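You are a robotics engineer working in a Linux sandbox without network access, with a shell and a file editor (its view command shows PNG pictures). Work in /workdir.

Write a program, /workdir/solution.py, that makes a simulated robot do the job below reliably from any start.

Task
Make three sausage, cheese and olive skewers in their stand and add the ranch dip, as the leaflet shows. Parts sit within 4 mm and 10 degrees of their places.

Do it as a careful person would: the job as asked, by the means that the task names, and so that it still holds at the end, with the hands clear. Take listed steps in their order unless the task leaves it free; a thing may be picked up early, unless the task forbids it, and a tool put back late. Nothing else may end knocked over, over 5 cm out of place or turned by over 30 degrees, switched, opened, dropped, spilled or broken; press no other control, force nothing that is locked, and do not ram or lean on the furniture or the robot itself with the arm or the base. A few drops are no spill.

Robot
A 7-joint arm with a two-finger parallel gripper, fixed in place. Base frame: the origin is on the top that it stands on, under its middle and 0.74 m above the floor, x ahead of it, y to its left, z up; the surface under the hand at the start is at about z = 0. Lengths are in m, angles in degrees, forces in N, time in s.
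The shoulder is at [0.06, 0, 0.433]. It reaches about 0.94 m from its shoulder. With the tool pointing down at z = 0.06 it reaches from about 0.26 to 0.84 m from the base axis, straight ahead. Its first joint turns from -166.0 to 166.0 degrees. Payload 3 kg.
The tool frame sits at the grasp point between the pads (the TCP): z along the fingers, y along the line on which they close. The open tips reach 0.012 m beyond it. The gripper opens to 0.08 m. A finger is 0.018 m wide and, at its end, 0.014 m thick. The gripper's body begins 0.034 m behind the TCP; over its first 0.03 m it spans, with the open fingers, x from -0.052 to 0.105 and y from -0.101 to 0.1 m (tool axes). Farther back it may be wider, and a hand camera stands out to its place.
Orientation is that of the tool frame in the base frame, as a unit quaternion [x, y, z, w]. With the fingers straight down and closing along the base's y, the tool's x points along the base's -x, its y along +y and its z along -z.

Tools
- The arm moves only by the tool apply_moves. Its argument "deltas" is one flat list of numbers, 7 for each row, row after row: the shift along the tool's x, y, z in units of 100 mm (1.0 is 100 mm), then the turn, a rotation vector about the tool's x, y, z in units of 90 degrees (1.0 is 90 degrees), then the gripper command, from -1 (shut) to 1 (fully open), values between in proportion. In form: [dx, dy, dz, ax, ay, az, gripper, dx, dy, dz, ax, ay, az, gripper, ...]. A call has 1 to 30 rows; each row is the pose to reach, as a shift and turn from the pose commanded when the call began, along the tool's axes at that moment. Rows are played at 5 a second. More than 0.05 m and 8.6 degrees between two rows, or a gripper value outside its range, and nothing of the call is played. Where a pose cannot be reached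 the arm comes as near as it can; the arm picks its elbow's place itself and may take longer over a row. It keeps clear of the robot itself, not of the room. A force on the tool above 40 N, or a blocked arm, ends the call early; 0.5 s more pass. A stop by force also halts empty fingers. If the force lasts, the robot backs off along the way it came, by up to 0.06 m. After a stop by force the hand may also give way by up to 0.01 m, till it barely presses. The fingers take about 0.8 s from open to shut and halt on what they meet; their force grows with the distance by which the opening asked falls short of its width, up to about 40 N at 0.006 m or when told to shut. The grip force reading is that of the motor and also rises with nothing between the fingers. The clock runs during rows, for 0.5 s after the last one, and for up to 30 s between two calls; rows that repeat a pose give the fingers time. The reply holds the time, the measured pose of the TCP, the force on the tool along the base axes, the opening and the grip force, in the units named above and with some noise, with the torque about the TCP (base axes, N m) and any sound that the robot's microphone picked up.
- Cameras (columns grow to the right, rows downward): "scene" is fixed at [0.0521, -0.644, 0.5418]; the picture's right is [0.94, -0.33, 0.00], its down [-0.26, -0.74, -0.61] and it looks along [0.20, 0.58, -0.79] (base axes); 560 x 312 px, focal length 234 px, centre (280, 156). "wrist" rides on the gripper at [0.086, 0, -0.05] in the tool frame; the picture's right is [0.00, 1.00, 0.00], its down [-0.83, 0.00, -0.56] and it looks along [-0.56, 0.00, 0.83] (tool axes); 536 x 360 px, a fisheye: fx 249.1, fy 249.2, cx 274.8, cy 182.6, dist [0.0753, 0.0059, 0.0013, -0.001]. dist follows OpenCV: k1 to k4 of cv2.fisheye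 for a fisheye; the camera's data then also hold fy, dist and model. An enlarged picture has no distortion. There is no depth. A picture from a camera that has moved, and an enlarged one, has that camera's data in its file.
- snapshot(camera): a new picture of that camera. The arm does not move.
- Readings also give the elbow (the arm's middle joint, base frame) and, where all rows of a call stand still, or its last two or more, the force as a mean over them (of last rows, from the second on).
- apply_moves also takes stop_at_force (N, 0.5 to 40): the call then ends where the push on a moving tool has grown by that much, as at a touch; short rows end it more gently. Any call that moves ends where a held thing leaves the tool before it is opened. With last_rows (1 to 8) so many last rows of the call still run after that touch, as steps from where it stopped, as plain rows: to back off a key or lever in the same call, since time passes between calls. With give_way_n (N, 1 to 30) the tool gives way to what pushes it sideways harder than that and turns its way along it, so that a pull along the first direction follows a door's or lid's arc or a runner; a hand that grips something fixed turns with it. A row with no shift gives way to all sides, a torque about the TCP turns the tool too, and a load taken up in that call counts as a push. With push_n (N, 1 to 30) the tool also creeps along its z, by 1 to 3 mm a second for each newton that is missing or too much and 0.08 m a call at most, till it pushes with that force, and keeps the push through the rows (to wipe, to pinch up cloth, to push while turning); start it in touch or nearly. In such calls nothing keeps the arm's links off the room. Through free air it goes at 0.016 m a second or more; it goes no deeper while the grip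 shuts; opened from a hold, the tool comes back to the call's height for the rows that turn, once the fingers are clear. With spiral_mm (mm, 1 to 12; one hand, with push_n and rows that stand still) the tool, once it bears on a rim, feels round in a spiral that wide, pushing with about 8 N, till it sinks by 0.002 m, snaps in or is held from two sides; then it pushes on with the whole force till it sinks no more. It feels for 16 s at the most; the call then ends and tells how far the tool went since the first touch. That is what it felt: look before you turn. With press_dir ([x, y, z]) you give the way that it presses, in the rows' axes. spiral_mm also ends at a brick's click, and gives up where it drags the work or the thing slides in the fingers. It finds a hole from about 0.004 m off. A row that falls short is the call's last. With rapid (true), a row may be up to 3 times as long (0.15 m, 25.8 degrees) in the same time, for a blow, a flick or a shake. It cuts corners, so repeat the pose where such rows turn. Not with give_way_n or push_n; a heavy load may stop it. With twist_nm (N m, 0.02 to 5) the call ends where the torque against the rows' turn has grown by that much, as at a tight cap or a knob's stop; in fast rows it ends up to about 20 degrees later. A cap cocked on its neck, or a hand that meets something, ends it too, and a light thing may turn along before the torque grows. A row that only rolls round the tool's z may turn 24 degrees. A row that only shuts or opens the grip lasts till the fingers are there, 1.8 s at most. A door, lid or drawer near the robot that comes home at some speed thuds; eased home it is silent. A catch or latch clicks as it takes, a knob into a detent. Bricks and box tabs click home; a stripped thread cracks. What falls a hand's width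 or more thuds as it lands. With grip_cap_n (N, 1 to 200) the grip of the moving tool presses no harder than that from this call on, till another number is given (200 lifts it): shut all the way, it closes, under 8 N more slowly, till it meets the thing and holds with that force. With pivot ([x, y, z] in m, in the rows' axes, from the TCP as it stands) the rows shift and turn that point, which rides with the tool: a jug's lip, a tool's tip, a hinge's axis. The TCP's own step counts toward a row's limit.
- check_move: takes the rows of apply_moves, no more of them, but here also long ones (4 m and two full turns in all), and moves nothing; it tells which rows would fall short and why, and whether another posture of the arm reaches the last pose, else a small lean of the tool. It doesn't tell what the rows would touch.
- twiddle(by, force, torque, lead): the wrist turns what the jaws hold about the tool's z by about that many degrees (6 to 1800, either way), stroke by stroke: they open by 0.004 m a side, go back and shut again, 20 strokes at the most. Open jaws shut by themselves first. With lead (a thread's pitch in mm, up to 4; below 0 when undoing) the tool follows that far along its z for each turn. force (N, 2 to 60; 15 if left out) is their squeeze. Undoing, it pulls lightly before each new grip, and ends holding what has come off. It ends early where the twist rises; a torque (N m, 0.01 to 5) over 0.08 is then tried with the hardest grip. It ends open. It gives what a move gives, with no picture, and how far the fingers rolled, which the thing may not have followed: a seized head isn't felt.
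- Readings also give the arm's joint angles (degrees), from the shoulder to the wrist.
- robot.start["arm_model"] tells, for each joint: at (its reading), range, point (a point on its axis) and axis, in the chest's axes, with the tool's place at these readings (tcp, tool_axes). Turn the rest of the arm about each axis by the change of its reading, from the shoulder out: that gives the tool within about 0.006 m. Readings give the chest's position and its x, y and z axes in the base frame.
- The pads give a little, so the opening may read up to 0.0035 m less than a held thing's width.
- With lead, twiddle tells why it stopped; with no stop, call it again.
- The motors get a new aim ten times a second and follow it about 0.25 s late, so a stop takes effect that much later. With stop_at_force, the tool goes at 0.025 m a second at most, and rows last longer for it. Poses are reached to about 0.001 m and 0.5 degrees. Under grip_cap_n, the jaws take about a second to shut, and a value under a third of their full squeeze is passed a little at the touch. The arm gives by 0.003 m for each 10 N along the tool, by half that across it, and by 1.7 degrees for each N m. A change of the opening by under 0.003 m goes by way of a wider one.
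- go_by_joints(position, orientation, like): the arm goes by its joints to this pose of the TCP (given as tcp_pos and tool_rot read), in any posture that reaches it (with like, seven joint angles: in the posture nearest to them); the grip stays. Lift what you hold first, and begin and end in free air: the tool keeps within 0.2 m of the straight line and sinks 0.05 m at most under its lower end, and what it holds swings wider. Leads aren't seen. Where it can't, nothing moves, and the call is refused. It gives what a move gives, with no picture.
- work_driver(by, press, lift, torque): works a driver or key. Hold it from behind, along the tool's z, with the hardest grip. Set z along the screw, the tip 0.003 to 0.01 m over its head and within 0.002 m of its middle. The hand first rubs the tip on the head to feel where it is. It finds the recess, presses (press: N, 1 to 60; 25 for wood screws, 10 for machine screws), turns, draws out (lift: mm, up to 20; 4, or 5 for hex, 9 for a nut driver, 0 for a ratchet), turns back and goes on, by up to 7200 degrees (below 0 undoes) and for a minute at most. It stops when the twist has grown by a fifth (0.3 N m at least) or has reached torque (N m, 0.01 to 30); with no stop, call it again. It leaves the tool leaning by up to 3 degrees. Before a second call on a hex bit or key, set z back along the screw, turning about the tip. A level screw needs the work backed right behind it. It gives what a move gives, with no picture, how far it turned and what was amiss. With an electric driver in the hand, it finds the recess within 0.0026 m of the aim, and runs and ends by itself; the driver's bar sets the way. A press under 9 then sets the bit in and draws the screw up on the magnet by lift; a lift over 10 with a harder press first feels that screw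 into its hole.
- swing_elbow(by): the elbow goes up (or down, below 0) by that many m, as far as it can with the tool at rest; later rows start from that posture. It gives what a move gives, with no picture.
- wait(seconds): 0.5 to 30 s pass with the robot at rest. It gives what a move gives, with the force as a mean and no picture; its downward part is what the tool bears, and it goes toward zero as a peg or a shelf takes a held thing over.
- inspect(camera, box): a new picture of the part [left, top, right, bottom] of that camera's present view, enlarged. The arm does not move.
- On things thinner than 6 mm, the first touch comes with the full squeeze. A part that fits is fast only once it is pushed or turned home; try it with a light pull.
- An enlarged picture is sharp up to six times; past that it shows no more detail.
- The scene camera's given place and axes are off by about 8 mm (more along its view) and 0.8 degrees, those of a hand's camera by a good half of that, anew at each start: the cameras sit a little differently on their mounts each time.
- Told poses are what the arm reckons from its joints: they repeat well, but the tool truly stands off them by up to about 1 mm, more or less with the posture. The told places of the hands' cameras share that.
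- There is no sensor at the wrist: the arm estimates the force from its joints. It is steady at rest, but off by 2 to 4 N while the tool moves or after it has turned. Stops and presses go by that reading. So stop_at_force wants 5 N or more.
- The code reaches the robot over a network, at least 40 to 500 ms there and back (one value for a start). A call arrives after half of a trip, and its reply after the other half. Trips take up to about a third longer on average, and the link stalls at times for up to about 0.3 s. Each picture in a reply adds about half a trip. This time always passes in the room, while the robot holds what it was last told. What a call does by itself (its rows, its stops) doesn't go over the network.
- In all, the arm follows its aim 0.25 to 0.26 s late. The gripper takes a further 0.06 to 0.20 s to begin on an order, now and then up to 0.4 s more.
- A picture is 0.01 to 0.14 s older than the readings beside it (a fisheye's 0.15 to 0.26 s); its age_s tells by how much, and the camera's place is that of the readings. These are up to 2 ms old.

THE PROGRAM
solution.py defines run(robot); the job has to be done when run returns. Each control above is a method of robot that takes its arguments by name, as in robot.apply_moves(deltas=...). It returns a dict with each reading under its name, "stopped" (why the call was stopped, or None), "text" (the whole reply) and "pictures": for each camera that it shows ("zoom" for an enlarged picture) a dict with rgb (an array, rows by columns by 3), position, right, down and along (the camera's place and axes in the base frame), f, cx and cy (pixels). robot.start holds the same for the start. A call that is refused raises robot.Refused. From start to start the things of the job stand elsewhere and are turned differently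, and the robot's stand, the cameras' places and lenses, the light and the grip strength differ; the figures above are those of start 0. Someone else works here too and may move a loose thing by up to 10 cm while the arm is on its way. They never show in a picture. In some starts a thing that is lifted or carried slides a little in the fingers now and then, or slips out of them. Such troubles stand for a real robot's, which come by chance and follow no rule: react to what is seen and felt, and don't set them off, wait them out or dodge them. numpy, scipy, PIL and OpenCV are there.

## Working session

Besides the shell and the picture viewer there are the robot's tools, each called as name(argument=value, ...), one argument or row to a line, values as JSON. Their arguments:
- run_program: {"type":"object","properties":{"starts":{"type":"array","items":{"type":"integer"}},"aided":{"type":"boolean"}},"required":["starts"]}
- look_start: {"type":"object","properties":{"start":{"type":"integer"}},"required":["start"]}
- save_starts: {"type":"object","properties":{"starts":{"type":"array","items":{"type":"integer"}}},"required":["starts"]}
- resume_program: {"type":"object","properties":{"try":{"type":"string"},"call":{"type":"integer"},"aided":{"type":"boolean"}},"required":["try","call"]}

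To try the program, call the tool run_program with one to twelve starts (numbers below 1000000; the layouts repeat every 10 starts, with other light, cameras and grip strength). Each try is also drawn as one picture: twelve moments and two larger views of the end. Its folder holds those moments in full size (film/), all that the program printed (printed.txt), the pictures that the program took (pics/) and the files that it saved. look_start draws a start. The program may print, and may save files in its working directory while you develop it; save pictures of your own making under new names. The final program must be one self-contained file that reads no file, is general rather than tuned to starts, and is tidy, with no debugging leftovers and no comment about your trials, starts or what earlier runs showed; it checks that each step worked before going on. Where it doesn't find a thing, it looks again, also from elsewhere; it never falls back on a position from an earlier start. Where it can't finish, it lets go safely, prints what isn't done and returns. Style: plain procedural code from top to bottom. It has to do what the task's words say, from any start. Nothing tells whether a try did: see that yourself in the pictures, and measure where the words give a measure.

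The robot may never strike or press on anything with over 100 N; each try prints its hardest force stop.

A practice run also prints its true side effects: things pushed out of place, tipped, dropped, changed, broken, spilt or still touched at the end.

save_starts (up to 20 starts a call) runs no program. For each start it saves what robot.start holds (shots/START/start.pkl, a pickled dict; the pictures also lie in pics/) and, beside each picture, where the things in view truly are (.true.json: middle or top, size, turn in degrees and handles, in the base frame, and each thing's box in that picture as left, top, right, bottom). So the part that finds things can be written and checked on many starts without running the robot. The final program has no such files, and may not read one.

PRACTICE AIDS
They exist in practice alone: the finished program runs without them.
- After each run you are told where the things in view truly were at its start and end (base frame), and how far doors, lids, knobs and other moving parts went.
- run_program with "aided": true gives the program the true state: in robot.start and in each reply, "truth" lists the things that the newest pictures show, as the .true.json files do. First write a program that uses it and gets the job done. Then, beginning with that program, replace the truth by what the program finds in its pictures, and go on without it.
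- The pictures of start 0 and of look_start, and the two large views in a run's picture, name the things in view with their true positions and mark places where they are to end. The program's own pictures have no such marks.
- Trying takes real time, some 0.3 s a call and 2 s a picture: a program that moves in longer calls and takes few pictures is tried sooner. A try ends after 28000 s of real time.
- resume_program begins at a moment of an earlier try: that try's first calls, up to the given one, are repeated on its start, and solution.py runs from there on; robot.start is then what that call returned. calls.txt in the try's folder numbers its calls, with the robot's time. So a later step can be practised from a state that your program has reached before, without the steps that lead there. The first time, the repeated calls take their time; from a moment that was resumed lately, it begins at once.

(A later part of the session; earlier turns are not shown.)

View /workdir/pics/m.png

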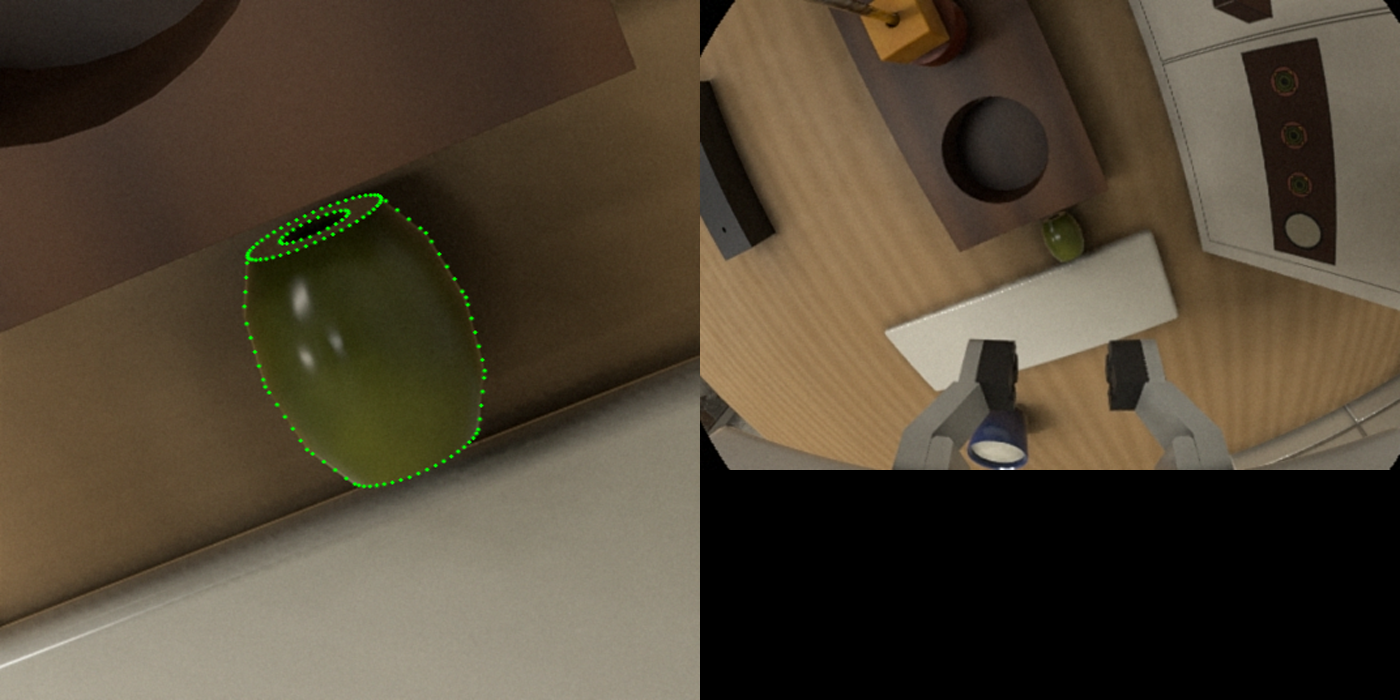

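```bash
cd /workdir && sed -n 330,480p src/f_task.py; cat dev/scene.py
```

```text
def deliver():
    """Put the load in a free place, let go, draw back and see that it is there."""
    kind = arm.load.kind
    arm.load.misses += 1
    place = insert_pick() if kind == "pick" else lower_pot() if kind == "pot" else thread()
    thing = let_go(arm.gap + 0.01)
    thing.pose, thing.failures = seat(kind, place), -1
    go(shifted(arm.aim, UP * 0.06), step=0.012)
    if not take_as_placed(thing, place, fit_seated(kind, place) or look_at_seat(kind, place)):
        raise Trouble(f"the {kind} is not in its place")


def fell_into_place(kind):
    """Look from two sides whether a thing that was lost right over a free place has come to sit in it."""
    for thing in loose(kind):
        for place in free_places(kind):
            if thing.failures < 0 and apart(thing.pose[0], seat(kind, place)[0]) < 0.015:
                if take_as_placed(thing, place, look_at_seat(kind, place) and look_at_seat(kind, place)):
                    return True
    return False


def table_spots(thing, held):
    """Ways to put a thing so held on a free spot as (cost, tool pose): a pick level, others as upright as there is room for."""
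    kind, points, ways = thing.kind, obstacles(), []
    room = max(SIZE[kind]) / 2 + 0.025
    spots = [SHOULDER * (1, 1, 0) + radius * level(azimuth) for radius in (0.26, 0.32, 0.38, 0.44, 0.5)
             for azimuth in np.arange(world.azimuths[0], world.azimuths[-1], 10)]
    spots = [spot for spot in spots if min(wall_distance(spot, name) for name in world.maps) > room
             and np.hypot(*(points - spot)[:, :2].T).min() > room]
    spots = sorted(spots, key=lambda spot: apart(spot, arm.pose[0]))[:10]
    if kind in FOOD:
        spots += [carry(world.rest.pose, (x, 0, SIZE["rest"][2] / 2)) for x in (-0.02, 0.02)]
    under = np.vstack([carry(held, SHAPES[kind][:, :3]), finger_tips(arm.gap)])
    for tilt in range(-25, 61, 5):
        slope = abs(90 - angle_between(tool_axes(0, tilt) @ held[1][:, 2], UP))
        lean = 4 * slope if kind == "pick" else 90 - slope
        for spot in spots if lean < 40 else ():
            for yaw in range(-90, 181, 30):
                axes = tool_axes(heading(spot - SHOULDER) + yaw, tilt)
                pose = spot - (axes @ held[0]) * (1, 1, 0) - UP * (under @ axes[2]).min(), axes
                cost = strain([shifted(pose, UP * rise) for rise in (0.001, 0.04)], arm.gap + 0.012, points)
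                ways.append((cost + lean / 3 + apart(spot, arm.pose[0]), pose))
    return sorted((way for way in ways if way[0] < np.inf), key=lambda way: way[0])


def set_down():
    """Put the load down so that it can be grasped afresh."""
    thing = arm.load
    ways = list(leanings(thing, arm.held, leaning_poses(thing))) if thing.kind == "pick" else []
    for _, pose in ways[:8] + table_spots(thing, arm.held)[:15]:
        if travel(shifted(pose, UP * 0.04), [pose]):
            if not feel(shifted(pose, UP * 0.008), 0.005):
                feel(shifted(pose, UP * -0.0005), 0.0015)
            let_go(arm.gap + 0.012).failures = -1
            go(shifted(backed(arm.aim, 0.02), UP * 0.01), shifted(backed(arm.aim, 0.02), UP * 0.05), step=0.008)
            return
    raise Trouble(f"there is no room to put the {thing.kind} down")


# ---------------------------------------------------------------- the job

def begin(robot):
    arm.robot, arm.load, arm.opening, arm.squeeze = robot, None, 0.08, GENTLE_GRIP
    read_model(robot.start)
    note(robot.wait(seconds=0.5))
    arm.aim, arm.lens = arm.pose, robot.snapshot(camera="wrist")["pictures"]["wrist"]
    arm.told_mount = chain(undo(arm.pose), told_pose(arm.lens))
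    world.random, world.things = np.random.default_rng(0), []
    world.maps = {name: np.ones((1, 1)) for name in ("tall", "low", "flat")}


def prepare():
    """Survey the table, calibrate the camera and list the things."""
    arm.mount, arm.slack = arm.told_mount, 0.005
    views = survey()
    if not calibrate():
        raise Trouble("the camera could not be calibrated on the stand")
    arm.slack = 0.0012
    spot_all(views, ("rest",))
    world.things.append(world.stand)
    if world.rest is None:
        raise Trouble("the pick rest was not found")


def add_one(kind):
    """Get one more thing of this kind into its place; one that is badly held for that is put down and grasped afresh."""
    for _ in range(4):
        straighten(25)
        if arm.load is None:
            if fell_into_place(kind):
                return
            take(find_pick() if kind == "pick" else find_piece(kind))
        thing = arm.load
        if thing.misses < 4 and (kind not in FOOD or standing(thing.pose)) and any(placings(thing, arm.held)):
            deliver()
            return
        thing.misses = 0
        set_down()
    raise Trouble(f"no good hold of the {kind} was found")


def review():
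    """Look over the finished stand; an olive or the pot that is not there counts as loose again."""
    look_at(world.stand.pose[0] + UP * 0.04, 0.26, None, 10)
    if not measure_block(world.stand):
        find_block(world.stand)
    for thing in [placed("olive", place) for place in SOCKETS] + [placed("pot", RECESS)]:
        if thing and not (fit_seated(thing.kind, thing.place) or look_at_seat(thing.kind, thing.place)):
            thing.place, thing.base, thing.failures = None, None, -1


def withdraw():
    """Put down what is still held and take the hand well clear."""
    if arm.load:
        set_down()
    go(shifted(arm.aim, UP * max(0.25 - arm.aim[0][2], 0)))


def persist(step, *arguments, tries):
    """Do a step; after what goes wrong, draw the hand up from between the things and try again."""
    for attempt in range(tries):
        try:
            if attempt and arm.pose[0][2] < 0.14:
                glide([shifted(arm.aim, UP * 0.04)], 0.008, stop_at_force=15)
            if attempt:
                straighten(15)
            step(*arguments)
            return True
        except (Trouble, arm.robot.Refused) as why:
            print(f"Trouble: {why}.")
    return False


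def still_to_do():
    return [kind for kind in ORDER for _ in free_places(kind)]


def run(robot):
    begin(robot)
    going = persist(prepare, tries=4)
    for _ in range(len(still_to_do()) + 4):
        if going and still_to_do():
            going = persist(add_one, still_to_do()[0], tries=14)
            if not still_to_do():
                persist(review, tries=2)
    persist(withdraw, tries=3)
    print(f"Not in place: {', '.join(still_to_do())}." if still_to_do() else "The three skewers and the dip are in the stand.")
import sys,re
sys.path.insert(0,'/workdir/dev')
from ov import *
read_model(pickle.load(open('/workdir/shots/0/start.pkl','rb')))
RUNS={0:'016_start0',1:'015_start21',2:'016_start2',3:'015_start23',4:'015_start24',5:'015_start25',6:'015_start26',7:'015_start27',8:'015_start28',9:'015_start29'}
def scene(run):
    d,P=loadrun(run); world.maps={k:v.astype(float) for k,v in P['maps'].items()}; world.things=[]; arm.load=None; arm.mount=P['mount']; arm.slack=0.0012
    L=[l for l in open(d+'/log.txt') if ' things ' in l][0]; T=eval(L[L.index('things')+7:])
    world.stand=new_thing('stand',[f for f in P['fits'] if f['kind']=='stand'][11]['out'][0])
    world.stand.pose=upright(np.r_[world.stand.pose[0][:2],0.015],heading(world.stand.pose[1][:,0]))
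    world.rest=new_thing('rest',[f for f in P['fits'] if f['kind']=='rest'][0]['out'][0])
    for k,x,y in T:
        if k=='pick': new_thing(k,upright((x,y,0.0575)),world.rest)
        elif k not in('stand','rest'): new_thing(k,upright((x,y,SIZE[k][2]/2+floor_height(np.array([x,y,0])))))
    return d,P
```

```bash
cd /workdir && cat src/e_look.py
```

```text
# ---------------------------------------------------------------- looking

def told_pose(shot):
    return np.array(shot["position"], float), np.column_stack([shot["right"], shot["down"], shot["along"]])


def picture(points=None):
    """A new view: the whole picture, or an enlargement round these points."""
    if points is None:
        shot = arm.robot.snapshot(camera="wrist")["pictures"]["wrist"]
    else:
        pixels, size = project(dict(arm.lens, tool=arm.pose), points), np.array(arm.lens["rgb"].shape[1::-1])
        half = np.clip(np.ptp(pixels, axis=0).max() / 2 + 4, 45, size.min() / 2)
        middle = np.clip((pixels.min(0) + pixels.max(0)) / 2, half, size - half)
        box = [int(round(edge)) for edge in (*(middle - half), *(middle + half))]
        shot = arm.robot.inspect(camera="wrist", box=box)["pictures"]["zoom"]
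    return dict(shot, tool=chain(told_pose(shot), undo(arm.told_mount)), gap=arm.gap)


def try_look_at(point, distance, yaw, tilt):
    """Bring the point before the camera, as near to the wished distance, yaw against the azimuth and tilt as may be."""
    straighten(40)
    yaw = to_polar(arm.aim)[3] if yaw is None else yaw
    points, choices = obstacles(), []
    for turned in np.arange(-90, 181, 15):
        for tilted in (-15, 0, 10, 20, 30, 40):
            for far in (1, 1.25, 1.5):
                axes = tool_axes(heading(point - SHOULDER) + turned, tilted)
                pose = point - axes @ carry(arm.mount, UP * distance * far), axes
                cramped = 3 * np.exp(-max(reach_margin(pose), 0) / 0.025)
                choices.append((abs(turned - yaw) / 40 + abs(tilted - tilt) / 25 + 3 * (far - 1) + cramped, pose))
    for _, pose in sorted(choices, key=lambda choice: choice[0]):
        if reach_margin(pose) > 0.01 and gaps(pose, max(arm.gap, arm.opening), points, arm.load is not None)[:-1].min() > 0.025 and travel(pose):
            return True
    return False


def look_at(point, distance, yaw, tilt):
    if not try_look_at(point, distance, yaw, tilt):
        raise Trouble("there is no place to look from")


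def new_thing(kind, pose, base=None):
    thing = SimpleNamespace(kind=kind, pose=pose, base=base, place=None, failures=0, misses=0, fell=False, views=[])
    world.things.append(thing)
    return thing


def forget(thing):
    world.things = [other for other in world.things if other is not thing]


def loose(kind):
    return [thing for thing in world.things if thing.kind == kind and thing.place is None and thing is not arm.load]


def placed(kind, place):
    return next((thing for thing in world.things if thing.kind == kind and thing.place == place), None)


def free_places(kind):
    return [place for place in ((RECESS,) if kind == "pot" else SOCKETS) if not placed(kind, place)]


def seat(kind, place):
    """The pose of a thing that is in its place."""
    foot = {"pick": -SOCKET_DEPTH, "pot": -RECESS_DEPTH, "sausage": 0.0, "cheese": SIZE["sausage"][2],
            "olive": SIZE["sausage"][2] + SIZE["cheese"][2]}[kind]
    return chain(world.stand.pose, upright((place, 0, foot + (SIZE["stand"][2] + SIZE[kind][2]) / 2)))


def rest_seat(x):
    return chain(world.rest.pose, upright((x, 0, (SIZE["rest"][2] + SIZE["pick"][2]) / 2 - REST_DEPTH)))


def move_block(block, pose):
    for thing in world.things:
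        if thing.base is block:
            thing.pose = chain(pose, chain(undo(block.pose), thing.pose))
    block.pose = pose


def sweep(azimuths):
    """Views from high above the table, at those of these azimuths that the arm can reach."""
    views = []
    for azimuth in azimuths:
        start, end = to_polar(arm.aim), np.array([azimuth, 0.39, 0.33, 0, 26, 0])
        raised = np.r_[start[:2], max(start[2], end[2]), start[3:]]
        path = [from_polar(a + (b - a) * share) for a, b, count in ((start, raised, 4), (raised, end, 20)) for share in np.linspace(0, 1, count)]
        if reachable(path):
            go(*path, step=0.04)
            views.append(picture())
    return views


def spot_all(views, blocks):
    """Map the room and list the likely places of these blocks and the other things; tells whether there are enough."""
    world.table_colour = table_colour(views)
    for view in views:
        view.pop("tones", None)
    map_room(views)
    world.things, enough = [], True
    for kind in blocks:
        found = spot_block(kind, views, (0, 0), 0.8)
        good = found is not None and found[1] > 0.3
        setattr(world, kind, new_thing(kind, found[0]) if good else None)
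        enough &= good
    for x in REST_HOLES if world.rest else ():
        new_thing("pick", rest_seat(x), world.rest)
    for kind in FOOD + ("pot",):
        found = [place for place, score in spot_round(kind, views, (0, 0), 0.85) if score > 0.5 and wall_distance(place, "low") > 0]
        for place in found[:5]:
            new_thing(kind, upright(place))
        enough &= len(found) >= (1 if kind == "pot" else 3)
    return enough


def survey():
    """Look over the table on both sides of the hand, and farther round while things are missing."""
    middle = np.clip(to_polar(arm.aim)[0], -50, 50)
    side = 1 if middle < 0 else -1
    views = sweep(middle + side * np.arange(-75, 76, 25))
    if not views:
        raise Trouble("there is no place to look from")
    if not spot_all(views, ("stand", "rest")):
        views += sweep(side * np.arange(side * middle + 100, 131, 25))
        spot_all(views, ("stand", "rest"))
    if world.stand is None:
        raise Trouble("the stand was not found")
    world.azimuths, world.missed = sorted(to_polar(view["tool"])[0] for view in views), world.stand.pose[0]
    return views


def calibrate():
    """Find the camera's true place on the hand from views of the stand all round; tells whether they agree."""
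    box, sightings, first = corners("stand", upright((0, 0, 0))), [], world.stand.pose

    def poses_of(change):
        return (chain(arm.told_mount, (change[:3], turn(change[3:6]))),
                (first[0] + change[6:9], turn(change[9:]) @ first[1]))

    def misses(change):
        mount, stand = poses_of(change)
        seen = [(project(view, carry(stand, box), chain(view["tool"], mount)) - pixels).ravel() / view["f"] / 0.002 for view, pixels in sightings]
        return np.concatenate(seen + [change / (0.005, 0.005, 0.005, 0.6, 0.6, 0.6, 0.1, 0.1, 0.0005, 0.1, 0.1, 30)])

    for yaw, tilt, distance in ((0, 25, 0.26), (-90, 10, 0.24), (-45, 35, 0.22), (45, 0, 0.32), (100, 25, 0.22), (180, 10, 0.25)):
        look_at(world.stand.pose[0], distance, yaw, tilt)
        view = picture(corners("stand", world.stand.pose, 0.012))
        pose, _ = fit(SHAPES["stand"], world.stand.pose, [view], (0.006, 0.006, 0.004), (0, 0, 2))
        pose, support = fit(SHAPES["stand"], pose, [view], 0.0015, (0.6, 0.6, 0.5), rounds=16)
        if support < 0.4:
            return False
        sightings.append(({key: view[key] for key in ("tool", "f", "cx", "cy")}, project(view, carry(pose, box))))
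        answer = least_squares(misses, np.zeros(12), x_scale="jac")
        arm.mount, stand = poses_of(answer.x)
        move_block(world.stand, upright(np.r_[stand[0][:2], first[0][2]], heading(stand[1][:, 0])))
    return np.sqrt(np.mean(answer.fun ** 2)) < 1.5


def hide_food(view):
    """Leave out of the view what the load and the food in its place cover."""
    for thing in world.things:
        if thing.kind != "pick" and (thing.place is not None or thing is arm.load):
            pose = chain(view["tool"], arm.held) if thing is arm.load else thing.pose
            blank_out(free_pixels(view), project(view, corners(thing.kind, pose, 0.002)))
    return view


def measure_block(block):
    """Measure the stand or the rest from where the hand is; tells whether it is still about where it was."""
    view = hide_food(picture(corners(block.kind, block.pose, 0.006)))
    pose, support = fit(SHAPES[block.kind], block.pose, [view], (0.003, 0.003, 0), (0, 0, 1.5), rounds=14)
    if support > 0.33:
        move_block(block, pose)
    return support > 0.33


def find_block(block):
    """Look for the stand or the rest round its last place, from several sides if need be."""
    for yaw, distance in ((None, 0.28), (-60, 0.33), (60, 0.33)):
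        look_at(block.pose[0], distance, yaw, 25)
        found = spot_block(block.kind, [picture()], block.pose[0], 0.28)
        if found and found[1] > 0.3:
            yaw = wrap(heading(found[0][1][:, 0]), heading(block.pose[1][:, 0]), 180 if block is world.rest else 360)
            move_block(block, upright(found[0][0], yaw))
            if measure_block(block):
                return
    raise Trouble(f"the {block.kind} was not found")


def add_spotted(view, centre, half):
    """Take in the food and the pot that the view shows round the centre; gives the things that it shows."""
    view, shown = hide_food(view), []
    for kind in FOOD + ("pot",):
        for place, score in spot_round(kind, [view], centre, half):
            known = [thing for thing in loose(kind) if apart(thing.pose[0], place) < 0.019 and score > 0.35]
            if known:
                known[0].pose = np.r_[place[:2], known[0].pose[0][2]], known[0].pose[1]
                shown.append(known[0])
            elif score > 0.5 and wall_distance(place, "low") > 0 and free_places(kind):
                shown.append(new_thing(kind, upright(place)))
    return shown


def floor_height(point):
    for block in (world.stand, world.rest):
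        if block and (abs(carry(undo(block.pose), point)) < np.array(SIZE[block.kind]) / 2)[:2].all():
            return SIZE[block.kind][2]
    return PLATE_HEIGHT if wall_distance(point, "flat") < 0 else 0.0


def standing(pose):
    return abs(pose[1][2, 2]) > 0.7


def turn_doubts(kind, pose, doubt):
    """How a thing on a level floor may be turned about its own axes."""
    if standing(pose):
        return 0, 0, doubt if kind == "cheese" else 0
    return doubt, min(doubt, 7) if kind == "olive" else 0, 0


def has_hole(pose, normal, view):
    """Whether the view shows the hole on that face of a cheese cube."""
    face = pose[0] + normal * SIZE["cheese"][2] / 2, turn_onto(UP, normal)
    return fit(SHAPES["hole"], face, [view], 0.0003, rounds=6)[1] > 0.4


def lying_cheese(pose):
    """The pose of a cube whose top has no hole, from a look at one of its sides."""
    sides = [level(heading(pose[1][:, 1]) + more) for more in range(0, 360, 90)]
    look_at(pose[0], 0.17, wrap(heading(sides[0]) - heading(pose[0] - SHOULDER), to_polar(arm.aim)[3], 90), -15)
    view = picture(corners("cheese", pose, 0.004))
    side = max(sides, key=lambda normal: normal @ (camera_pose(view)[0] - pose[0]))
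    pose, _ = fit(SHAPES["cheese"], pose, [view], 0.001, (0, 0, 1))
    return pose[0], turn(UP * (heading(side) + (0 if has_hole(pose, side, view) else 90))) @ turn([0, 90, 0])


def measure_piece(thing):
    """Measure a piece of food or the pot, standing or on its side; tells whether it is there."""
    kind, view = thing.kind, picture(corners(thing.kind, thing.pose, 0.008))
    spot, camera = np.r_[thing.pose[0][:2], 0.038 if kind == "pot" else 0.015], camera_pose(view)[0]
    stances = [(turn(UP * yaw), SIZE[kind][2]) for yaw in ((0, 22, 45, 67) if kind == "cheese" else (0,))]
    if kind in ("sausage", "olive"):
        stances += [(turn(UP * yaw) @ turn([0, 90, 0]), SIZE[kind][0]) for yaw in range(0, 180, 30)]
    fits = []
    for axes, height in stances:
        share = (floor_height(spot) + height / 2 - spot[2]) / (camera[2] - spot[2])
        pose = (np.r_[spot[:2], height / 2 + floor_height(spot)] if kind == "pot" else spot + share * (camera - spot)), axes
        fits.append(fit(SHAPES[kind], pose, [view], (0.004, 0.004, 0.003), turn_doubts(kind, pose, 15)))
    pose = max(fits, key=lambda found: found[1])[0]
    pose, support = fit(SHAPES[kind], pose, [view], 0.001, turn_doubts(kind, pose, 2))
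    if support > 0.4:
        thing.pose, thing.views = pose, [view]
        if kind == "cheese" and not has_hole(pose, UP, view):
            thing.pose = lying_cheese(pose)
    return support > 0.4


def fit_pick(pose, views):
    """Fit the upper part of a pick that stands in a hole, and may lean in it."""
    pose, _ = fit(SHAPES["tip"], pose, views, (0.0004, 0.0004, 0), (2.2, 2.2, 0), UP * -0.042, rounds=16)
    return fit(SHAPES["tip"], pose, views, (0.0003, 0.0003, 0), (0.3, 0.3, 0), UP * -0.042)


def pick_picture(pose):
    return picture(carry(pose, box_corners((-0.008, -0.008, 0.008), (0.008, 0.008, 0.056))))


def end_pictures(pose):
    return [picture(carry(pose, end + UP * np.c_[[-0.016, 0.008]])) for end in PICK_ENDS]


def measure_held_pick(slides, both_ways=False):
    """Measure the held pick by its two ends, trying these slides along itself; where it does not show, it is as it was."""
    held, views, fits = arm.held, end_pictures(chain(arm.pose, arm.held)), []
    for view, end in zip(views, carry(held, PICK_ENDS)):
        if end[0] > 0 or end[2] < 0:
            view["free"] = np.ones(view["rgb"].shape[:2], np.float32)

    def fitted(start, shift, tilt):
        return fit(SHAPES["ends"], start, views, shift, tilt, carry(undo(start), PINCH), True, 14, start[1])

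    for by in slides:
        for start in [backed(held, by)] + [upended(backed(held, by))] * both_ways:
            fits.append(fitted(start, (0.0004, 0.0005, 0.003 if len(slides) > 1 else 0.0003), (0.7, 2, 0)))
    fits.append(fitted(held, (0.0004, 0.0005, 0.0003), (0.7, 1, 0)))
    turns = [angle_between(pose[1][:, 2], held[1][:, 2]) for pose, _ in fits]
    pose, support = fits[np.argmax([one[1] - 0.008 * min(angle, 184 - angle) for one, angle in zip(fits, turns)])]
    if support > 0.24:
        arm.held = fitted(pose, 0.0003, (0.4, 0.5, 0))[0]


def measure_held():
    """Measure how the load sits in the fingers; it may have slid and turned in them."""
    kind = arm.load.kind
    if kind == "pick":
        measure_held_pick((-0.006, 0, 0.006, 0.012, 0.018), arm.load.fell)
        return
    views, spin = [picture(corners(kind, chain(arm.pose, arm.held), 0.005))], kind == "cheese"
    close, wide = ((0.001, 0.0007, 0.001), (1, 2, 3 * spin)), ((0.004, 0.001, 0.004), (4, 12, 15 * spin))
    fits = [fit(SHAPES[kind], arm.held, views, *doubts, carry(undo(arm.held), PINCH), True, 14) for doubts in (close, wide)]
    pose, support = fits[0] if fits[0][1] + 0.04 > fits[1][1] else fits[1]
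    if support < 0.25:
        raise Trouble(f"the {kind} could not be made out in the fingers")
    arm.held = fit(SHAPES[kind], pose, views, *close, carry(undo(pose), PINCH), True)[0]


def search(kind):
    """Look round where a thing of this kind was last known, then over the whole table."""
    for yaw in (-45, 60):
        look_at(world.missed, 0.3, yaw, 25)
        add_spotted(picture(), world.missed, 0.3)
        if loose(kind):
            return
    for view in sweep(world.azimuths):
        add_spotted(view, camera_pose(view)[0], 0.4)
    if not loose(kind):
        raise Trouble(f"no further {kind} was found")


def find_piece(kind):
    """The next loose thing of this kind, measured from close by."""
    for _ in range(8):
        if not loose(kind):
            search(kind)
        thing = min(loose(kind), key=lambda t: t.failures + apart(t.pose[0], arm.pose[0]))
        tries = max(thing.failures, 0)
        thing.failures = tries + 1
        look_at(thing.pose[0], 0.18, (0, 90, -60)[tries % 3], 10)
        if not any(shown is thing for shown in add_spotted(picture(), thing.pose[0], 0.16)):
            world.missed = thing.pose[0]
            forget(thing)
        elif measure_piece(thing):
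            return thing
    raise Trouble(f"no {kind} could be made out")


def on_floor(pose):
    """The pose of a fallen pick, levelled if it nearly is, with its lower end on what is under it."""
    axis = pose[1][:, 2]
    if abs(axis[2]) < 0.06:
        pose, low = (pose[0], turn_onto(axis, unit(axis * (1, 1, 0))) @ pose[1]), pose[0]
    else:
        low = min(carry(pose, PICK_ENDS), key=lambda end: end[2])
    sunk = floor_height(low) + SIZE["pick"][0] / 2 - low[2]
    return shifted(pose, UP * sunk) if abs(sunk) < 0.005 else pose


def measure_fallen(pose):
    """Measure a lying or leaning pick from both sides and tell its point from its foot; gives its pose or None."""
    views = []
    for side in (90, -90):
        if try_look_at(pose[0], 0.19, wrap(heading(pose[1][:, 2]) + side - heading(pose[0] - SHOULDER), 45), 10):
            views += end_pictures(pose)
    pose, _ = fit(SHAPES["pick"], pose, views, (0.0015, 0.0015, 0), (1.5, 1.5, 0), rounds=16, frame=pose[1])
    fits = [fit(SHAPES["ends"], backed(turned, by), views, (0.0004, 0.0004, 0.003), (0.4, 0.4, 0), frame=turned[1])
            for turned in (pose, upended(pose)) for by in np.arange(-0.021, 0.022, 0.006)]
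    pose, support = max(fits, key=lambda found: found[1])
    return on_floor(pose) if support > 0.22 else None


def find_fallen(thing):
    """Look for a pick round the place where it was lost, then farther off."""
    for centre in thing.pose[0] * (1, 1, 0) + np.array([np.zeros(3)] + [0.22 * level(angle) for angle in range(0, 360, 60)]):
        if not 0.17 < apart(centre, SHOULDER) < 0.7 or wall_distance(centre) < 0:
            continue
        views = [picture() for yaw, tilt in ((-60, 10), (0, 30), (60, 10), (180, 10)) if try_look_at(centre, 0.28, yaw, tilt)]
        for likely in spot_fallen(views, centre, 0.17) if len(views) > 2 else ():
            pose = measure_fallen(likely)
            if pose is not None:
                thing.pose, thing.fell = pose, True
                return thing
    raise Trouble("the fallen pick was not found")


def measure_in_rest(thing):
    """Measure a pick in the hole of the rest that it is nearest to; tells whether it is there."""
    hole = min(REST_HOLES, key=lambda x: apart(rest_seat(x)[0], thing.pose[0]))
    for yaw in (0, 90, -60):
        look_at(rest_seat(hole)[0] + UP * 0.02, 0.17, yaw, 5)
        if measure_block(world.rest):
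            thing.views = [pick_picture(rest_seat(hole))]
            pose, support = fit_pick(rest_seat(hole), thing.views)
            if support > 0.25:
                thing.pose, thing.base = pose, world.rest
                return True
        find_block(world.rest)
    return False


def find_pick():
    """The next pick, in the rest or fallen, measured from close by."""
    if not loose("pick"):
        raise Trouble("no further pick was found")
    thing = min(loose("pick"), key=lambda t: t.failures - apart(t.pose[0], SHOULDER))
    over_hole = world.rest and standing(thing.pose) and min(apart(rest_seat(x)[0], thing.pose[0]) for x in REST_HOLES) < 0.008
    thing.failures += 1
    if over_hole and measure_in_rest(thing):
        return thing
    thing.base = None
    return find_fallen(thing)
```

```bash
cd /workdir && cat src/c_vision.py; cat dev/hooks.py; cat dev/x_inject.py; ls runs | tail -20
```

```text
# ---------------------------------------------------------------- pictures
# A view is a picture of the hand camera with the tool's pose and opening at that moment.

def camera_pose(view):
    return chain(view["tool"], arm.mount)


def project(view, points, camera=None):
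    """Pixels of points given in the base frame, or in the frame in which the camera's pose is given."""
    position, axes = camera_pose(view) if camera is None else camera
    x, y, z = np.moveaxis((np.asarray(points, float) - position) @ axes, -1, 0)
    if "dist" in view:
        off = np.hypot(x, y) + 1e-9
        angle = np.minimum(np.arctan2(off, z), 1.6)
        scale = angle * np.polyval(list(view["dist"][::-1]) + [1.0], angle ** 2) / off
    else:
        scale = 1 / np.maximum(z, 1e-3)
    return np.stack([view["cx"] + view["f"] * x * scale, view["cy"] + view.get("fy", view["f"]) * y * scale], -1)


def lookup(image, pixels):
    pixels = pixels.astype(np.float32)
    return cv2.remap(image, pixels[..., 0], pixels[..., 1], cv2.INTER_LINEAR, borderValue=0)


def blank_out(image, pixels):
    cv2.fillConvexPoly(image, cv2.convexHull(np.clip(pixels, -3000, 3000).astype(np.int32)), 0)


def free_pixels(view):
    """1 where the picture shows the room, 0 where it shows the hand or nothing."""
    if "free" not in view:
        free = np.ones(view["rgb"].shape[:2], np.float32)
        for low, high in finger_boxes(view["gap"]) + [((0, -0.1, -0.06), HAND[0][1])]:
            blank_out(free, project(view, box_corners(np.array(low) - arm.slack, np.array(high) + arm.slack), arm.mount))
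        if "dist" in view:
            rows, columns = np.indices(free.shape)
            free[(rows > 0.92 * len(free)) | (np.hypot(columns - view["cx"], rows - view["cy"]) > 1.08 * view["f"])] = 0
        view["free"] = free
    return view["free"]


def log_colours(view):
    """Per pixel: log red/green, log green/blue and log green."""
    smooth = cv2.GaussianBlur(view["rgb"].astype(np.float32), (0, 0), 0.7 if "dist" in view else 1.5)
    r, g, b = cv2.split(np.log(smooth + 4))
    return np.dstack([r - g, g - b, g])


def table_colour(views):
    pixels = np.vstack([log_colours(view)[free_pixels(view) > 0] for view in views])
    a, b, light = pixels.T
    wood = pixels[(a > 0.05) & (a < 0.45) & (b > 0.18) & (b < 0.7) & (light > np.median(light) - 0.35)]
    return np.median(wood, axis=0)


def colour_mask(view, kind):
    """1 where a pixel has the colour of that kind of thing, judged against the table's colour."""
    if "tones" not in view:
        view["tones"] = (log_colours(view) - world.table_colour).astype(np.float32)
    a, b, light = cv2.split(view["tones"])
    rules = {
        "table": lambda: (abs(a) < 0.075) & (b > -0.11) & (b < 0.16) & (light > -0.55),
        "paper": lambda: (a + b < -0.22) & (light > -0.6),
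        "stand": lambda: (light < -0.28) & (a + b > -0.33) & (a - b > 0.02),
        "rest": lambda: (a + b < -0.3) & (light < 0.05),
        "sausage": lambda: (a - b > 0.24) & (a > 0.1) & ((light > -0.5) | (a > 0.27)),
        "cheese": lambda: (b > 0.26) & (a > 0.03) & (b > a + 0.12),
        "olive": lambda: (a < -0.07) & (b > 0.05),
        "pot": lambda: (a + b < -0.42) & (light < 0.15),
        "dip": lambda: (a + b < -0.2) & (light > 0.05),
    }
    return rules[kind]().astype(np.float32)


def contrasts(view):
    """Per pixel: brightness, red against green and yellow against blue, with about the same grain in light and shade."""
    r, g, b = cv2.split(np.sqrt(view["rgb"].astype(np.float32) + 4))
    return cv2.GaussianBlur(np.dstack([(r + g + b) / 3, r - g, (r + g) / 2 - b]), (0, 0), 0.7 if "dist" in view else 1.3)


def line_map(view):
    """How much each pixel stands out from both sides of a thin line through it (0 to 1)."""
    image = contrasts(view) * np.float32([1, 1, 1.5])
    grid, best = np.dstack(np.indices(image.shape[:2])[::-1]), 0
    for angle in range(0, 180, 15):
        along, across = level(angle)[:2], 3.5 * level(angle + 90)[:2]
        left, right = image - lookup(image, grid - across), image - lookup(image, grid + across)
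        ridge = np.sqrt(np.maximum((left * right).sum(2), 0)) - 0.35 * np.linalg.norm(left - right, axis=2)
        best = np.maximum(best, np.median([lookup(ridge, grid + step * along) for step in range(-8, 9, 2)], axis=0))
    return np.tanh(best) * free_pixels(view)


def edge_maps(view, blur):
    """For 12 directions, how near each pixel is to an edge of that direction (0 to 1)."""
    if "edges" not in view:
        image = contrasts(view)
        gx, gy = cv2.Sobel(image, -1, 1, 0, scale=0.125), cv2.Sobel(image, -1, 0, 1, scale=0.125)
        xx, xy, yy = (gx * gx).sum(2), (gx * gy).sum(2), (gy * gy).sum(2)
        angle = 0.5 * np.arctan2(2 * xy, xx - yy)
        strength = np.sqrt(0.5 * (xx + yy + np.hypot(xx - yy, 2 * xy)))
        normal = np.dstack([np.cos(angle), np.sin(angle)])
        grid = np.dstack(np.indices(strength.shape)[::-1])
        before, after = lookup(strength, grid - normal), lookup(strength, grid + normal)
        crest = (strength > before) & (strength >= after)
        crest[[0, 1, -2, -1]] = crest[:, [0, 1, -2, -1]] = False
        offset = (after - before)[crest] / (2 * (2 * strength - before - after)[crest] + 1e-9)
        x, y = (grid[crest] + offset[:, None] * normal[crest]).T
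        weight = strength[crest] ** 3 / (strength[crest] ** 3 + max(0.05, 2.8 * np.median(strength)) ** 3)
        maps = np.zeros((12,) + strength.shape, np.float32)
        for k in range(12):
            share = weight * np.clip(1.9 - abs(wrap(np.degrees(angle[crest]) - 15 * k, period=180)) / 15, 0, 1)
            on = share > 0.02
            for dx in (0, 1):
                for dy in (0, 1):
                    col, row = x[on].astype(int) + dx, y[on].astype(int) + dy
                    np.add.at(maps[k], (row, col), share[on] * (1 - abs(col - x[on])) * (1 - abs(row - y[on])))
        view["edges"] = {0: maps}
    if blur not in view["edges"]:
        spread = [cv2.GaussianBlur(m, (0, 0), blur) for m in view["edges"][0]]
        view["edges"][blur] = np.tanh(np.vstack(spread) * blur * 3.0) * np.tile(free_pixels(view), (12, 1))
    return view["edges"][blur]


def outline(shape, pose, view, camera):
    """The shape's edge samples that show in the view: their points, direction numbers and weights."""
    sight = carry(undo(pose), camera[0]) - shape[:, :3]
    front_a, front_b = (sight * shape[:, 6:9]).sum(1) > 0, (sight * shape[:, 9:12]).sum(1) > 0
    shown = shape[(front_a != front_b) | (front_a & (shape[:, 12] > 0))]
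    pixels = project(view, carry(pose, shown[:, :3]), camera)
    step = project(view, carry(pose, shown[:, :3] + 1e-4 * shown[:, 3:6]), camera) - pixels
    direction = np.round(np.degrees(np.arctan2(step[:, 0], -step[:, 1])) / 15).astype(int) % 12
    seen = lookup(free_pixels(view), pixels[None])[0] > 0.5 if len(shown) else np.zeros(0, bool)
    return shown[seen, :3], direction[seen], shown[seen, 13]


def fit(shape, pose, views, shift, tilt=(0, 0, 0), pivot=(0, 0, 0), in_hand=False, rounds=12, frame=np.eye(3)):
    """Move a shape until its outline lies on the views' edges; gives its pose and the share that does (0 to 1).

    shift and tilt are the doubts about the pose: along the axes of frame, and about the shape's own
    axes through pivot. With in_hand the pose is in the tool's frame.
    """
    doubt = np.r_[np.broadcast_to(shift, 3), tilt].astype(float)
    free, pivot = doubt > 0, np.asarray(pivot, float)
    cameras = [arm.mount if in_hand else camera_pose(view) for view in views]

    def poses_of(changes):
        full = np.zeros((len(changes), 6))
        full[:, free] = changes * doubt[free]
        axes = pose[1] @ turn(full[:, 3:])
        return pose[0] + full[:, :3] @ frame.T + pose[1] @ pivot - axes @ pivot, axes

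    def support(changes, blur=None):
        positions, axes = poses_of(changes)
        total, count = np.zeros(len(changes)), 0.0
        for view, camera in zip(views, cameras):
            points, direction, weight = outline(shape, (positions[0], axes[0]), view, camera)
            if len(points) < 4:
                continue
            pixels = project(view, points @ axes.transpose(0, 2, 1) + positions[:, None], camera)
            scatter = np.sqrt(np.median(((pixels - pixels[0]) ** 2).sum(2)))
            maps = edge_maps(view, blur or 2 ** int(np.clip(np.round(np.log2(scatter / 2.5 + 0.01)), 0, 3)))
            rows = len(maps) // 12
            pixels[..., 1] = np.clip(pixels[..., 1], 0, rows - 1) + direction * rows
            total += lookup(maps, pixels) @ weight
            count += weight[weight > 0].sum()
        return total / max(count, 0.25 * len(shape) ** 0.8)

    best, spread = np.zeros(free.sum()), np.eye(free.sum())
    for _ in range(rounds if free.any() else 0):
        changes = np.vstack([best, best + world.random.standard_normal((80 + 60 * len(best), len(best))) @ np.linalg.cholesky(spread).T])
        merit = support(changes) - 0.004 * (changes ** 2).sum(1)
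        top = changes[np.argsort(-merit)[:len(changes) // 12]]
        best = top[:len(top) // 2].mean(0)
        spread = 0.8 * (top - best).T @ (top - best) / len(top) + 0.2 * spread
    positions, axes = poses_of(best[None])
    return (positions[0], axes[0]), support(best[None], 1)[0]


# ---------------------------------------------------------------- finding things

def ground_grid(centre, half, z):
    line = np.arange(-half, half + CELL / 2, CELL)
    x, y = np.meshgrid(centre[0] + line, centre[1] + line, indexing="ij")
    return np.dstack([x, y, np.full_like(x, z)])


def from_above(view, grid, *kinds):
    """Where the view sees the grid's points, and its colour masks there."""
    pixels = project(view, grid)
    sight = grid - camera_pose(view)[0]
    seen = (lookup(free_pixels(view), pixels) > 0.9) & (np.hypot(sight[..., 0], sight[..., 1]) < -2.2 * sight[..., 2])
    return [seen] + [lookup(colour_mask(view, kind), pixels) * seen for kind in kinds]


def stencil(inside, outer, yaw=None):
    """A kernel that averages between two outlines: circles of these radii, or rectangles of these half sizes."""
    x, y, _ = np.moveaxis(ground_grid((0, 0), np.ceil(np.linalg.norm(outer) / CELL) * CELL, 0), -1, 0)
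    if yaw is None:
        mask = (np.hypot(x, y) >= inside) & (np.hypot(x, y) < outer)
    else:
        c, s, _ = level(yaw)
        u, v = abs(c * x + s * y), abs(c * y - s * x)
        mask = (u < outer[0]) & (v < outer[1]) & ((u >= inside[0]) | (v >= inside[1]))
    return (mask / mask.sum()).astype(np.float32)


def peaks(score, grid, floor, spacing):
    top = (score == ndimage.maximum_filter(score, int(spacing / CELL) | 1)) & (score > floor)
    found = []
    for i, j in sorted(zip(*np.nonzero(top)), key=lambda cell: -score[cell]):
        if all(apart(grid[i, j], grid[cell]) > spacing / 2 for cell in found):
            found.append((i, j))
    return found


def spot_round(kind, views, centre, half):
    """Likely places of a piece of food or the pot, best first, as (position, score)."""
    radius, height = SIZE[kind][0] / 2, SIZE[kind][2]
    grid = ground_grid(centre, half, 0.038 if kind == "pot" else 0.015)
    scores = [np.zeros(grid.shape[:2], np.float32)]
    for view in views:
        if kind == "pot":
            _, blue, dip = from_above(view, grid, "pot", "dip")
            ring = cv2.filter2D(cv2.dilate(blue, np.ones((2, 2))), -1, stencil(0.021, 0.027))
            scores.append(np.minimum(2 * ring, cv2.filter2D(dip, -1, stencil(0, 0.019))) - 0.5 * cv2.filter2D(dip, -1, stencil(0.025, 0.029)))
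        else:
            _, mask = from_above(view, grid, kind)
            scores.append(cv2.filter2D(mask, -1, stencil(0, radius)) - 1.5 * cv2.filter2D(mask, -1, stencil(radius + 0.006, radius + 0.012)))
    score = np.sort(scores, axis=0)[-min(len(views), 2):].mean(0)
    return [(np.r_[grid[cell][:2], height / 2], score[cell]) for cell in peaks(score, grid, 0.25, 3.2 * radius)
            if wall_distance(grid[cell]) > 0]


def spot_block(kind, views, centre, half):
    """The pose of the stand or the pick rest and how well its edges fit, or None."""
    grid = ground_grid(centre, half, SIZE[kind][2])
    layers = [from_above(view, grid, kind) for view in views]
    mask = (sum(layer[1] for layer in layers) / np.maximum(sum(layer[0] * 1.0 for layer in layers), 1)).astype(np.float32)
    half_size, yaws = np.array(SIZE[kind][:2]) / 2, np.arange(0, 180, 5)
    scores = np.array([cv2.filter2D(mask, -1, stencil((0, 0), half_size, yaw))
                       - cv2.filter2D(mask, -1, stencil(half_size + 0.005, half_size + 0.025, yaw)) for yaw in yaws])
    tried = []
    for cell in [c for c in peaks(scores.max(0), grid, 0.3, 0.08) if wall_distance(grid[c]) > 0][:4]:
        position, yaw = np.r_[grid[cell][:2], SIZE[kind][2] / 2], yaws[scores[:, cell[0], cell[1]].argmax()]
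        for view in sorted(views, key=lambda v: apart(camera_pose(v)[0], position))[:2]:
            for flip in (0, 180) if kind == "stand" else (0,):
                pose, merit = fit(SHAPES[kind], upright(position, yaw + flip), [view], (0.006, 0.006, arm.slack), (0, 0, 3), rounds=9)
                tried.append((merit + 0.5 * scores[:, cell[0], cell[1]].max(), merit, (np.r_[pose[0][:2], position[2]], pose[1])))
    return max(tried, key=lambda t: t[0])[:0:-1] if tried else None


def spot_fallen(views, centre, half):
    """Likely poses of a fallen pick, best first: straight rows of points that most views show on thin lines."""
    lines = [line_map(view) for view in views]

    def score(points):
        return np.sort([lookup(line, project(view, points)) for view, line in zip(views, lines)], axis=0)[-3:-1].mean(0)

    grid = np.vstack([ground_grid(centre, half, z) for z in np.arange(0.002, 0.07, 0.003)])
    room = (wall_distance(grid) > 0) & (wall_distance(grid, "low") > 0) & (np.hypot(grid[..., 0], grid[..., 1]) > 0.17)
    a, b = world.random.choice(grid.reshape(-1, 3)[np.argsort(-(score(grid) * room).ravel())[:2500]], (2, 30000))
    middles, axes = (a + b) / 2, unit(b - a)
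    rows = middles[:, None] + axes[:, None] * np.linspace(-0.5, 0.5, 22)[:, None] * SIZE["pick"][2]
    merit = np.average(np.sort(np.sqrt(score(rows))), 1, np.linspace(1, 4, 22)) * (1 - 0.5 * axes[:, 2] ** 2)
    merit *= (np.linalg.norm(b - a, axis=1) > 0.03) & (rows[..., 2].min(1) > -0.01) & (rows[..., 2].min(1) < SIZE["stand"][2] + 0.005)
    found = []
    while merit.max() > 0.62 and len(found) < 5:
        best = merit.argmax()
        found.append(fit(SHAPES["pick"], (middles[best], turn_onto(UP, axes[best])), views, 0.002, (2, 2, 0)))
        merit *= np.linalg.norm(np.cross(middles - middles[best], axes[best]), axis=1) > 0.015
    return [pose for pose, support in sorted(found, key=lambda one: -one[1]) if support > 0.33][:3]


def map_room(views):
    """Distance maps to what is on the table besides the job's things: tall (leaflets, walls), low and flat (plates)."""
    grid = ground_grid((0, 0), MAP_HALF, 0)
    seen, table, paper = np.sum([from_above(view, grid, "table", "paper") for view in views], axis=0)
    covered = (seen > 0) & (table < np.maximum(0.5, 0.3 * seen))
    white = (paper > 0.5 * seen) & (seen > 0)

    def grown(mask, by):
        return ndimage.distance_transform_edt(~mask) * CELL <= by if mask.any() else mask

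    def wider_than(mask, width):
        return grown(~grown(~mask, width / 2), 0.7 * width) & mask

    beyond = (seen == 0) & (np.hypot(grid[..., 0], grid[..., 1]) > 0.6)
    sheet = ~grown(~grown(white, 0.04), 0.04)
    open_table = grown(~grown(covered | (seen == 0), 0.004), 0.004)
    blots, _ = ndimage.label(open_table)
    open_table &= np.bincount(blots.ravel())[blots] * CELL ** 2 > 0.004
    tall = wider_than((sheet & ~open_table) | beyond, 0.13) & ~beyond
    low = wider_than(covered & ~white & ~tall, 0.125)
    flat = wider_than(~grown(~grown(white & covered, 0.012), 0.012) & ~tall, 0.055)
    world.maps = {name: ((ndimage.distance_transform_edt(~mask) - ndimage.distance_transform_edt(mask)) * CELL
                         if mask.any() else np.ones(mask.shape)) for name, mask in (("tall", tall), ("low", low), ("flat", flat))}


def wall_distance(points, name="tall"):
    """Level distance to the nearest thing of that map; below zero inside it."""
    cells = np.clip(np.round((np.asarray(points)[..., :2] + MAP_HALF) / CELL).astype(int), 0, len(world.maps[name]) - 1)
    return world.maps[name][cells[..., 0], cells[..., 1]]




# ======== development hooks (not part of the final program)
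import time as _time, pickle as _pickle, os as _os, traceback as _tb
_H = SimpleNamespace(n=0, truth={}, fits=[], t0=_time.process_time(), clock=0, last=None, joints=None, pic=0)
_NAMES = {'tip': 'steel pick', 'sausage': 'sausage slice', 'cheese': 'cheese cube', 'olive': 'green olive', 'pot': 'ranch pot', 'stand': 'skewer stand', 'rest': 'pick rest', 'pick': 'steel pick', 'ends': 'steel pick'}


def _log(*a):
    with open('log.txt', 'a') as f: _print(f'[{_H.n} {_H.clock:.0f}s]', *a, file=f)


import builtins as _b
_print = _b.print


def print(*a):
    _log('PRINT', *a); _print(_H.n, *a)


class _Robot:
    def __init__(self, robot):
        self.r = robot; self.Refused = robot.Refused; self.start = robot.start if 'arm_model' in robot.start else _pickle.load(open('/workdir/shots/0/start.pkl', 'rb'))

    def __getattr__(self, name):
        def call(**kw):
            _H.n += 1
            try:
                r = getattr(self.r, name)(**kw)
            except Exception as e:
                _log('REFUSED', name, str(e)[:200]); raise
            _H.clock = r.get('clock', _H.clock)
            if 'joint angles' in r: _H.joints = r['joint angles']
            for p in (r.get('pictures') or {}).values():
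                p['call'] = _H.n; p['pic'] = _H.pic; _H.pic += 1; p['truth'] = r.get('truth')
            if name == 'go_by_joints': _log('  BY JOINTS', np.round(kw['like']), r['joint angles'], np.round(kw['position'], 3))
            if r.get('stopped'): _log('  stop:', r['stopped'][:70], r.get('tcp_pos'), 'F', r.get('force'), 'gap', r.get('finger_gap'))
            if name == 'check_move' and 'fall short' in r['text']: _log('  check:', r['text'][:160].replace('\n', ' '), _H.joints)
            for l in r.get('text', '').split('\n'):
                if l.lower().startswith(('sound', 'heard')): _log('  ', l)
            return r
        return call


_fit0 = fit


def fit(shape, pose, views, shift, tilt=(0, 0, 0), pivot=(0, 0, 0), in_hand=False, rounds=12, frame=np.eye(3)):
    out = _fit0(shape, pose, views, shift, tilt, pivot, in_hand, rounds, frame)
    kind = [k for k, v in SHAPES.items() if v is shape]
    kind = kind[0] if kind else '?'
    caller = _tb.extract_stack()[-2].name
    if caller not in ('spot_block',) and not (np.size(shift) == 1 and shift == 0):
        _H.fits.append(dict(kind=kind, pose=pose, out=out, shift=shift, tilt=tilt, pivot=pivot, in_hand=in_hand, rounds=rounds, mount=arm.mount, slack=arm.slack, caller=caller,
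                            views=[{k: v[k] for k in v if k not in ('rgb', 'edges', 'free', 'tones')} for v in views]))
        w = chain(views[-1]['tool'], out[0]) if in_hand else out[0]
        e = ''
        T = [t for t in views[-1].get('truth') or [] if t['name'] == _NAMES.get(kind)]
        if T:
            t = min(T, key=lambda t: np.linalg.norm(w[0] - t['centre']))
            e = f"err {np.round((w[0] - t['centre']) * 1000, 1)} true yaw {t['yaw']} tilt {t['tilt']}"
        _H.last = f'fit#{len(_H.fits) - 1} s={out[1]:.2f} t {angle_between(w[1][:, 2], UP):.1f} ' + e; _H.fits[-1]['text'] = _H.last
        if caller not in ('measure_fallen', 'fitted') and not (caller == 'measure_held' and rounds == 14) and caller not in ('<listcomp>', '<genexpr>', 'calibrate') and not (caller == 'measure_piece' and np.size(shift) == 3) and not (caller == 'fit_pick' and rounds == 16):
            _log(f"fit#{len(_H.fits) - 1} {caller} {kind}{' hand' if in_hand else ''} s={out[1]:.2f} at {np.round(out[0][0], 4)} d={np.linalg.norm(out[0][0] - pose[0]) * 1000:.1f} yaw {heading(w[1][:, 0]):.0f} tilt {angle_between(w[1][:, 2], UP):.1f}", e)
    return out


def _wrap(name, after=None):
    f = globals()[name]

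    def g(*a, **k):
        out = f(*a, **k)
        if after: after(out, *a)
        return out
    globals()[name] = g


_best = lambda n: ' | '.join(max(fs, key=lambda f: f['out'][1])['text'] for fs in (_H.fits[-n:-n // 2], _H.fits[-n // 2:]))
_P = lambda pose: np.round(to_polar(pose), 3).tolist()
_wrap('calibrate', lambda out: _log('calibrated', out, np.round((arm.mount[0] - arm.told_mount[0]) * 1000, 1), np.round(turn_vector(arm.told_mount, arm.mount), 2)))
_wrap('grasps', lambda out, t: _log('GRASPS', t.kind, np.round(t.pose[0], 3), len(out), np.round(out[:2], 3).tolist()))
_wrap('fallen_grasps', lambda out, t: _log('FALLEN GRASPS', np.round(t.pose[0], 3), 'axis', np.round(t.pose[1][:, 2], 2), len(out), np.round(out[:2], 3).tolist()))
_wrap('spot_fallen', lambda out, *a: _log('SPOT FALLEN', [np.round(o[0], 3).tolist() for o in out]))
_wrap('measure_fallen', lambda out, *a: _log('FALLEN', out and (np.round(out[0], 4), round(angle_between(out[1][:, 2], UP))), _best(16)))
_wrap('set_down', lambda out: _log('SET DOWN', _P(arm.pose)))
_wrap('measure_held_pick', lambda out, *a: _log('HELD', np.round(carry(arm.held, UP * -0.0525), 4), _H.last))
_wrap('carry_over', lambda out: _log('OVER', np.round(out, 4), _P(arm.pose), _H.joints))
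_wrap('settle', lambda out, pose, point: _log('settle miss', np.round((carry(arm.pose, point) - carry(pose, point)) * 1000, 1)))
_wrap('take', lambda out, t: _log('TOOK', t.kind, _P(arm.pose), _H.joints, arm.gap))
_wrap('let_go', lambda out, o: _log('LET GO', out.kind, np.round(out.pose[0], 4), 'tcp z', round(arm.pose[0][2], 4)))
_wrap('prepare', lambda out: _log('things', [(t.kind, *np.round(t.pose[0][:2], 3).tolist()) for t in world.things]))
_run0 = run


def run(robot):
    try:
        _run0(_Robot(robot))
    finally:
        _log('cpu', round(_time.process_time() - _H.t0), 'joints', _H.joints)
        _pickle.dump(dict(fits=_H.fits, maps={k: v.astype(np.float16) for k, v in getattr(world, 'maps', {}).items()}, mount=arm.mount, told=arm.told_mount), open('fits.pkl', 'wb'))
# ---- dev: open the fingers in mid-carry
_DROP = SimpleNamespace(kinds=ORDER[:4], done=[], rng=None, chance=1.0, limit=99)
_glide0 = glide


def glide(path, step=0.04, **options):
    callers = [f.name for f in _tb.extract_stack()]
    if arm.load and arm.load.kind in _DROP.kinds and 'carry_over' in callers and 'travel' in callers and 'look_at' not in callers and len(_DROP.done) < _DROP.limit:
        key = (arm.load.kind, len(free_places(arm.load.kind)))
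        if _DROP.rng is None: _DROP.rng = np.random.default_rng(int(abs(arm.mount[0][0]) * 1e7))
        if key not in _DROP.done or getattr(_DROP, 'always', False):
            _DROP.done.append(key)
            if _DROP.rng.random() < _DROP.chance:
                cut = max(1, int(_DROP.rng.uniform(0.1, 0.85) * len(path)))
                _glide0(path[:cut], step)
                thing, arm.load = arm.load, None
                arm.opening = min(arm.gap + 0.015, 0.08)
                _glide0(path[cut:cut + 2] or path[-1:], step)
                _log('INJECTED DROP', thing.kind, np.round(arm.pose[0], 3))
                arm.load, arm.opening = thing, 0
                play([arm.aim] * 6)
    return _glide0(path, step, **options)
016_start4
016_start6
016_start9
017_start0
017_start4
017_start9
018_start0
018_start4
018_start9
019_start30
019_start31
019_start35
019_start36
019_start39
021_start32
021_start33
021_start34
021_start36
021_start37
021_start38
```

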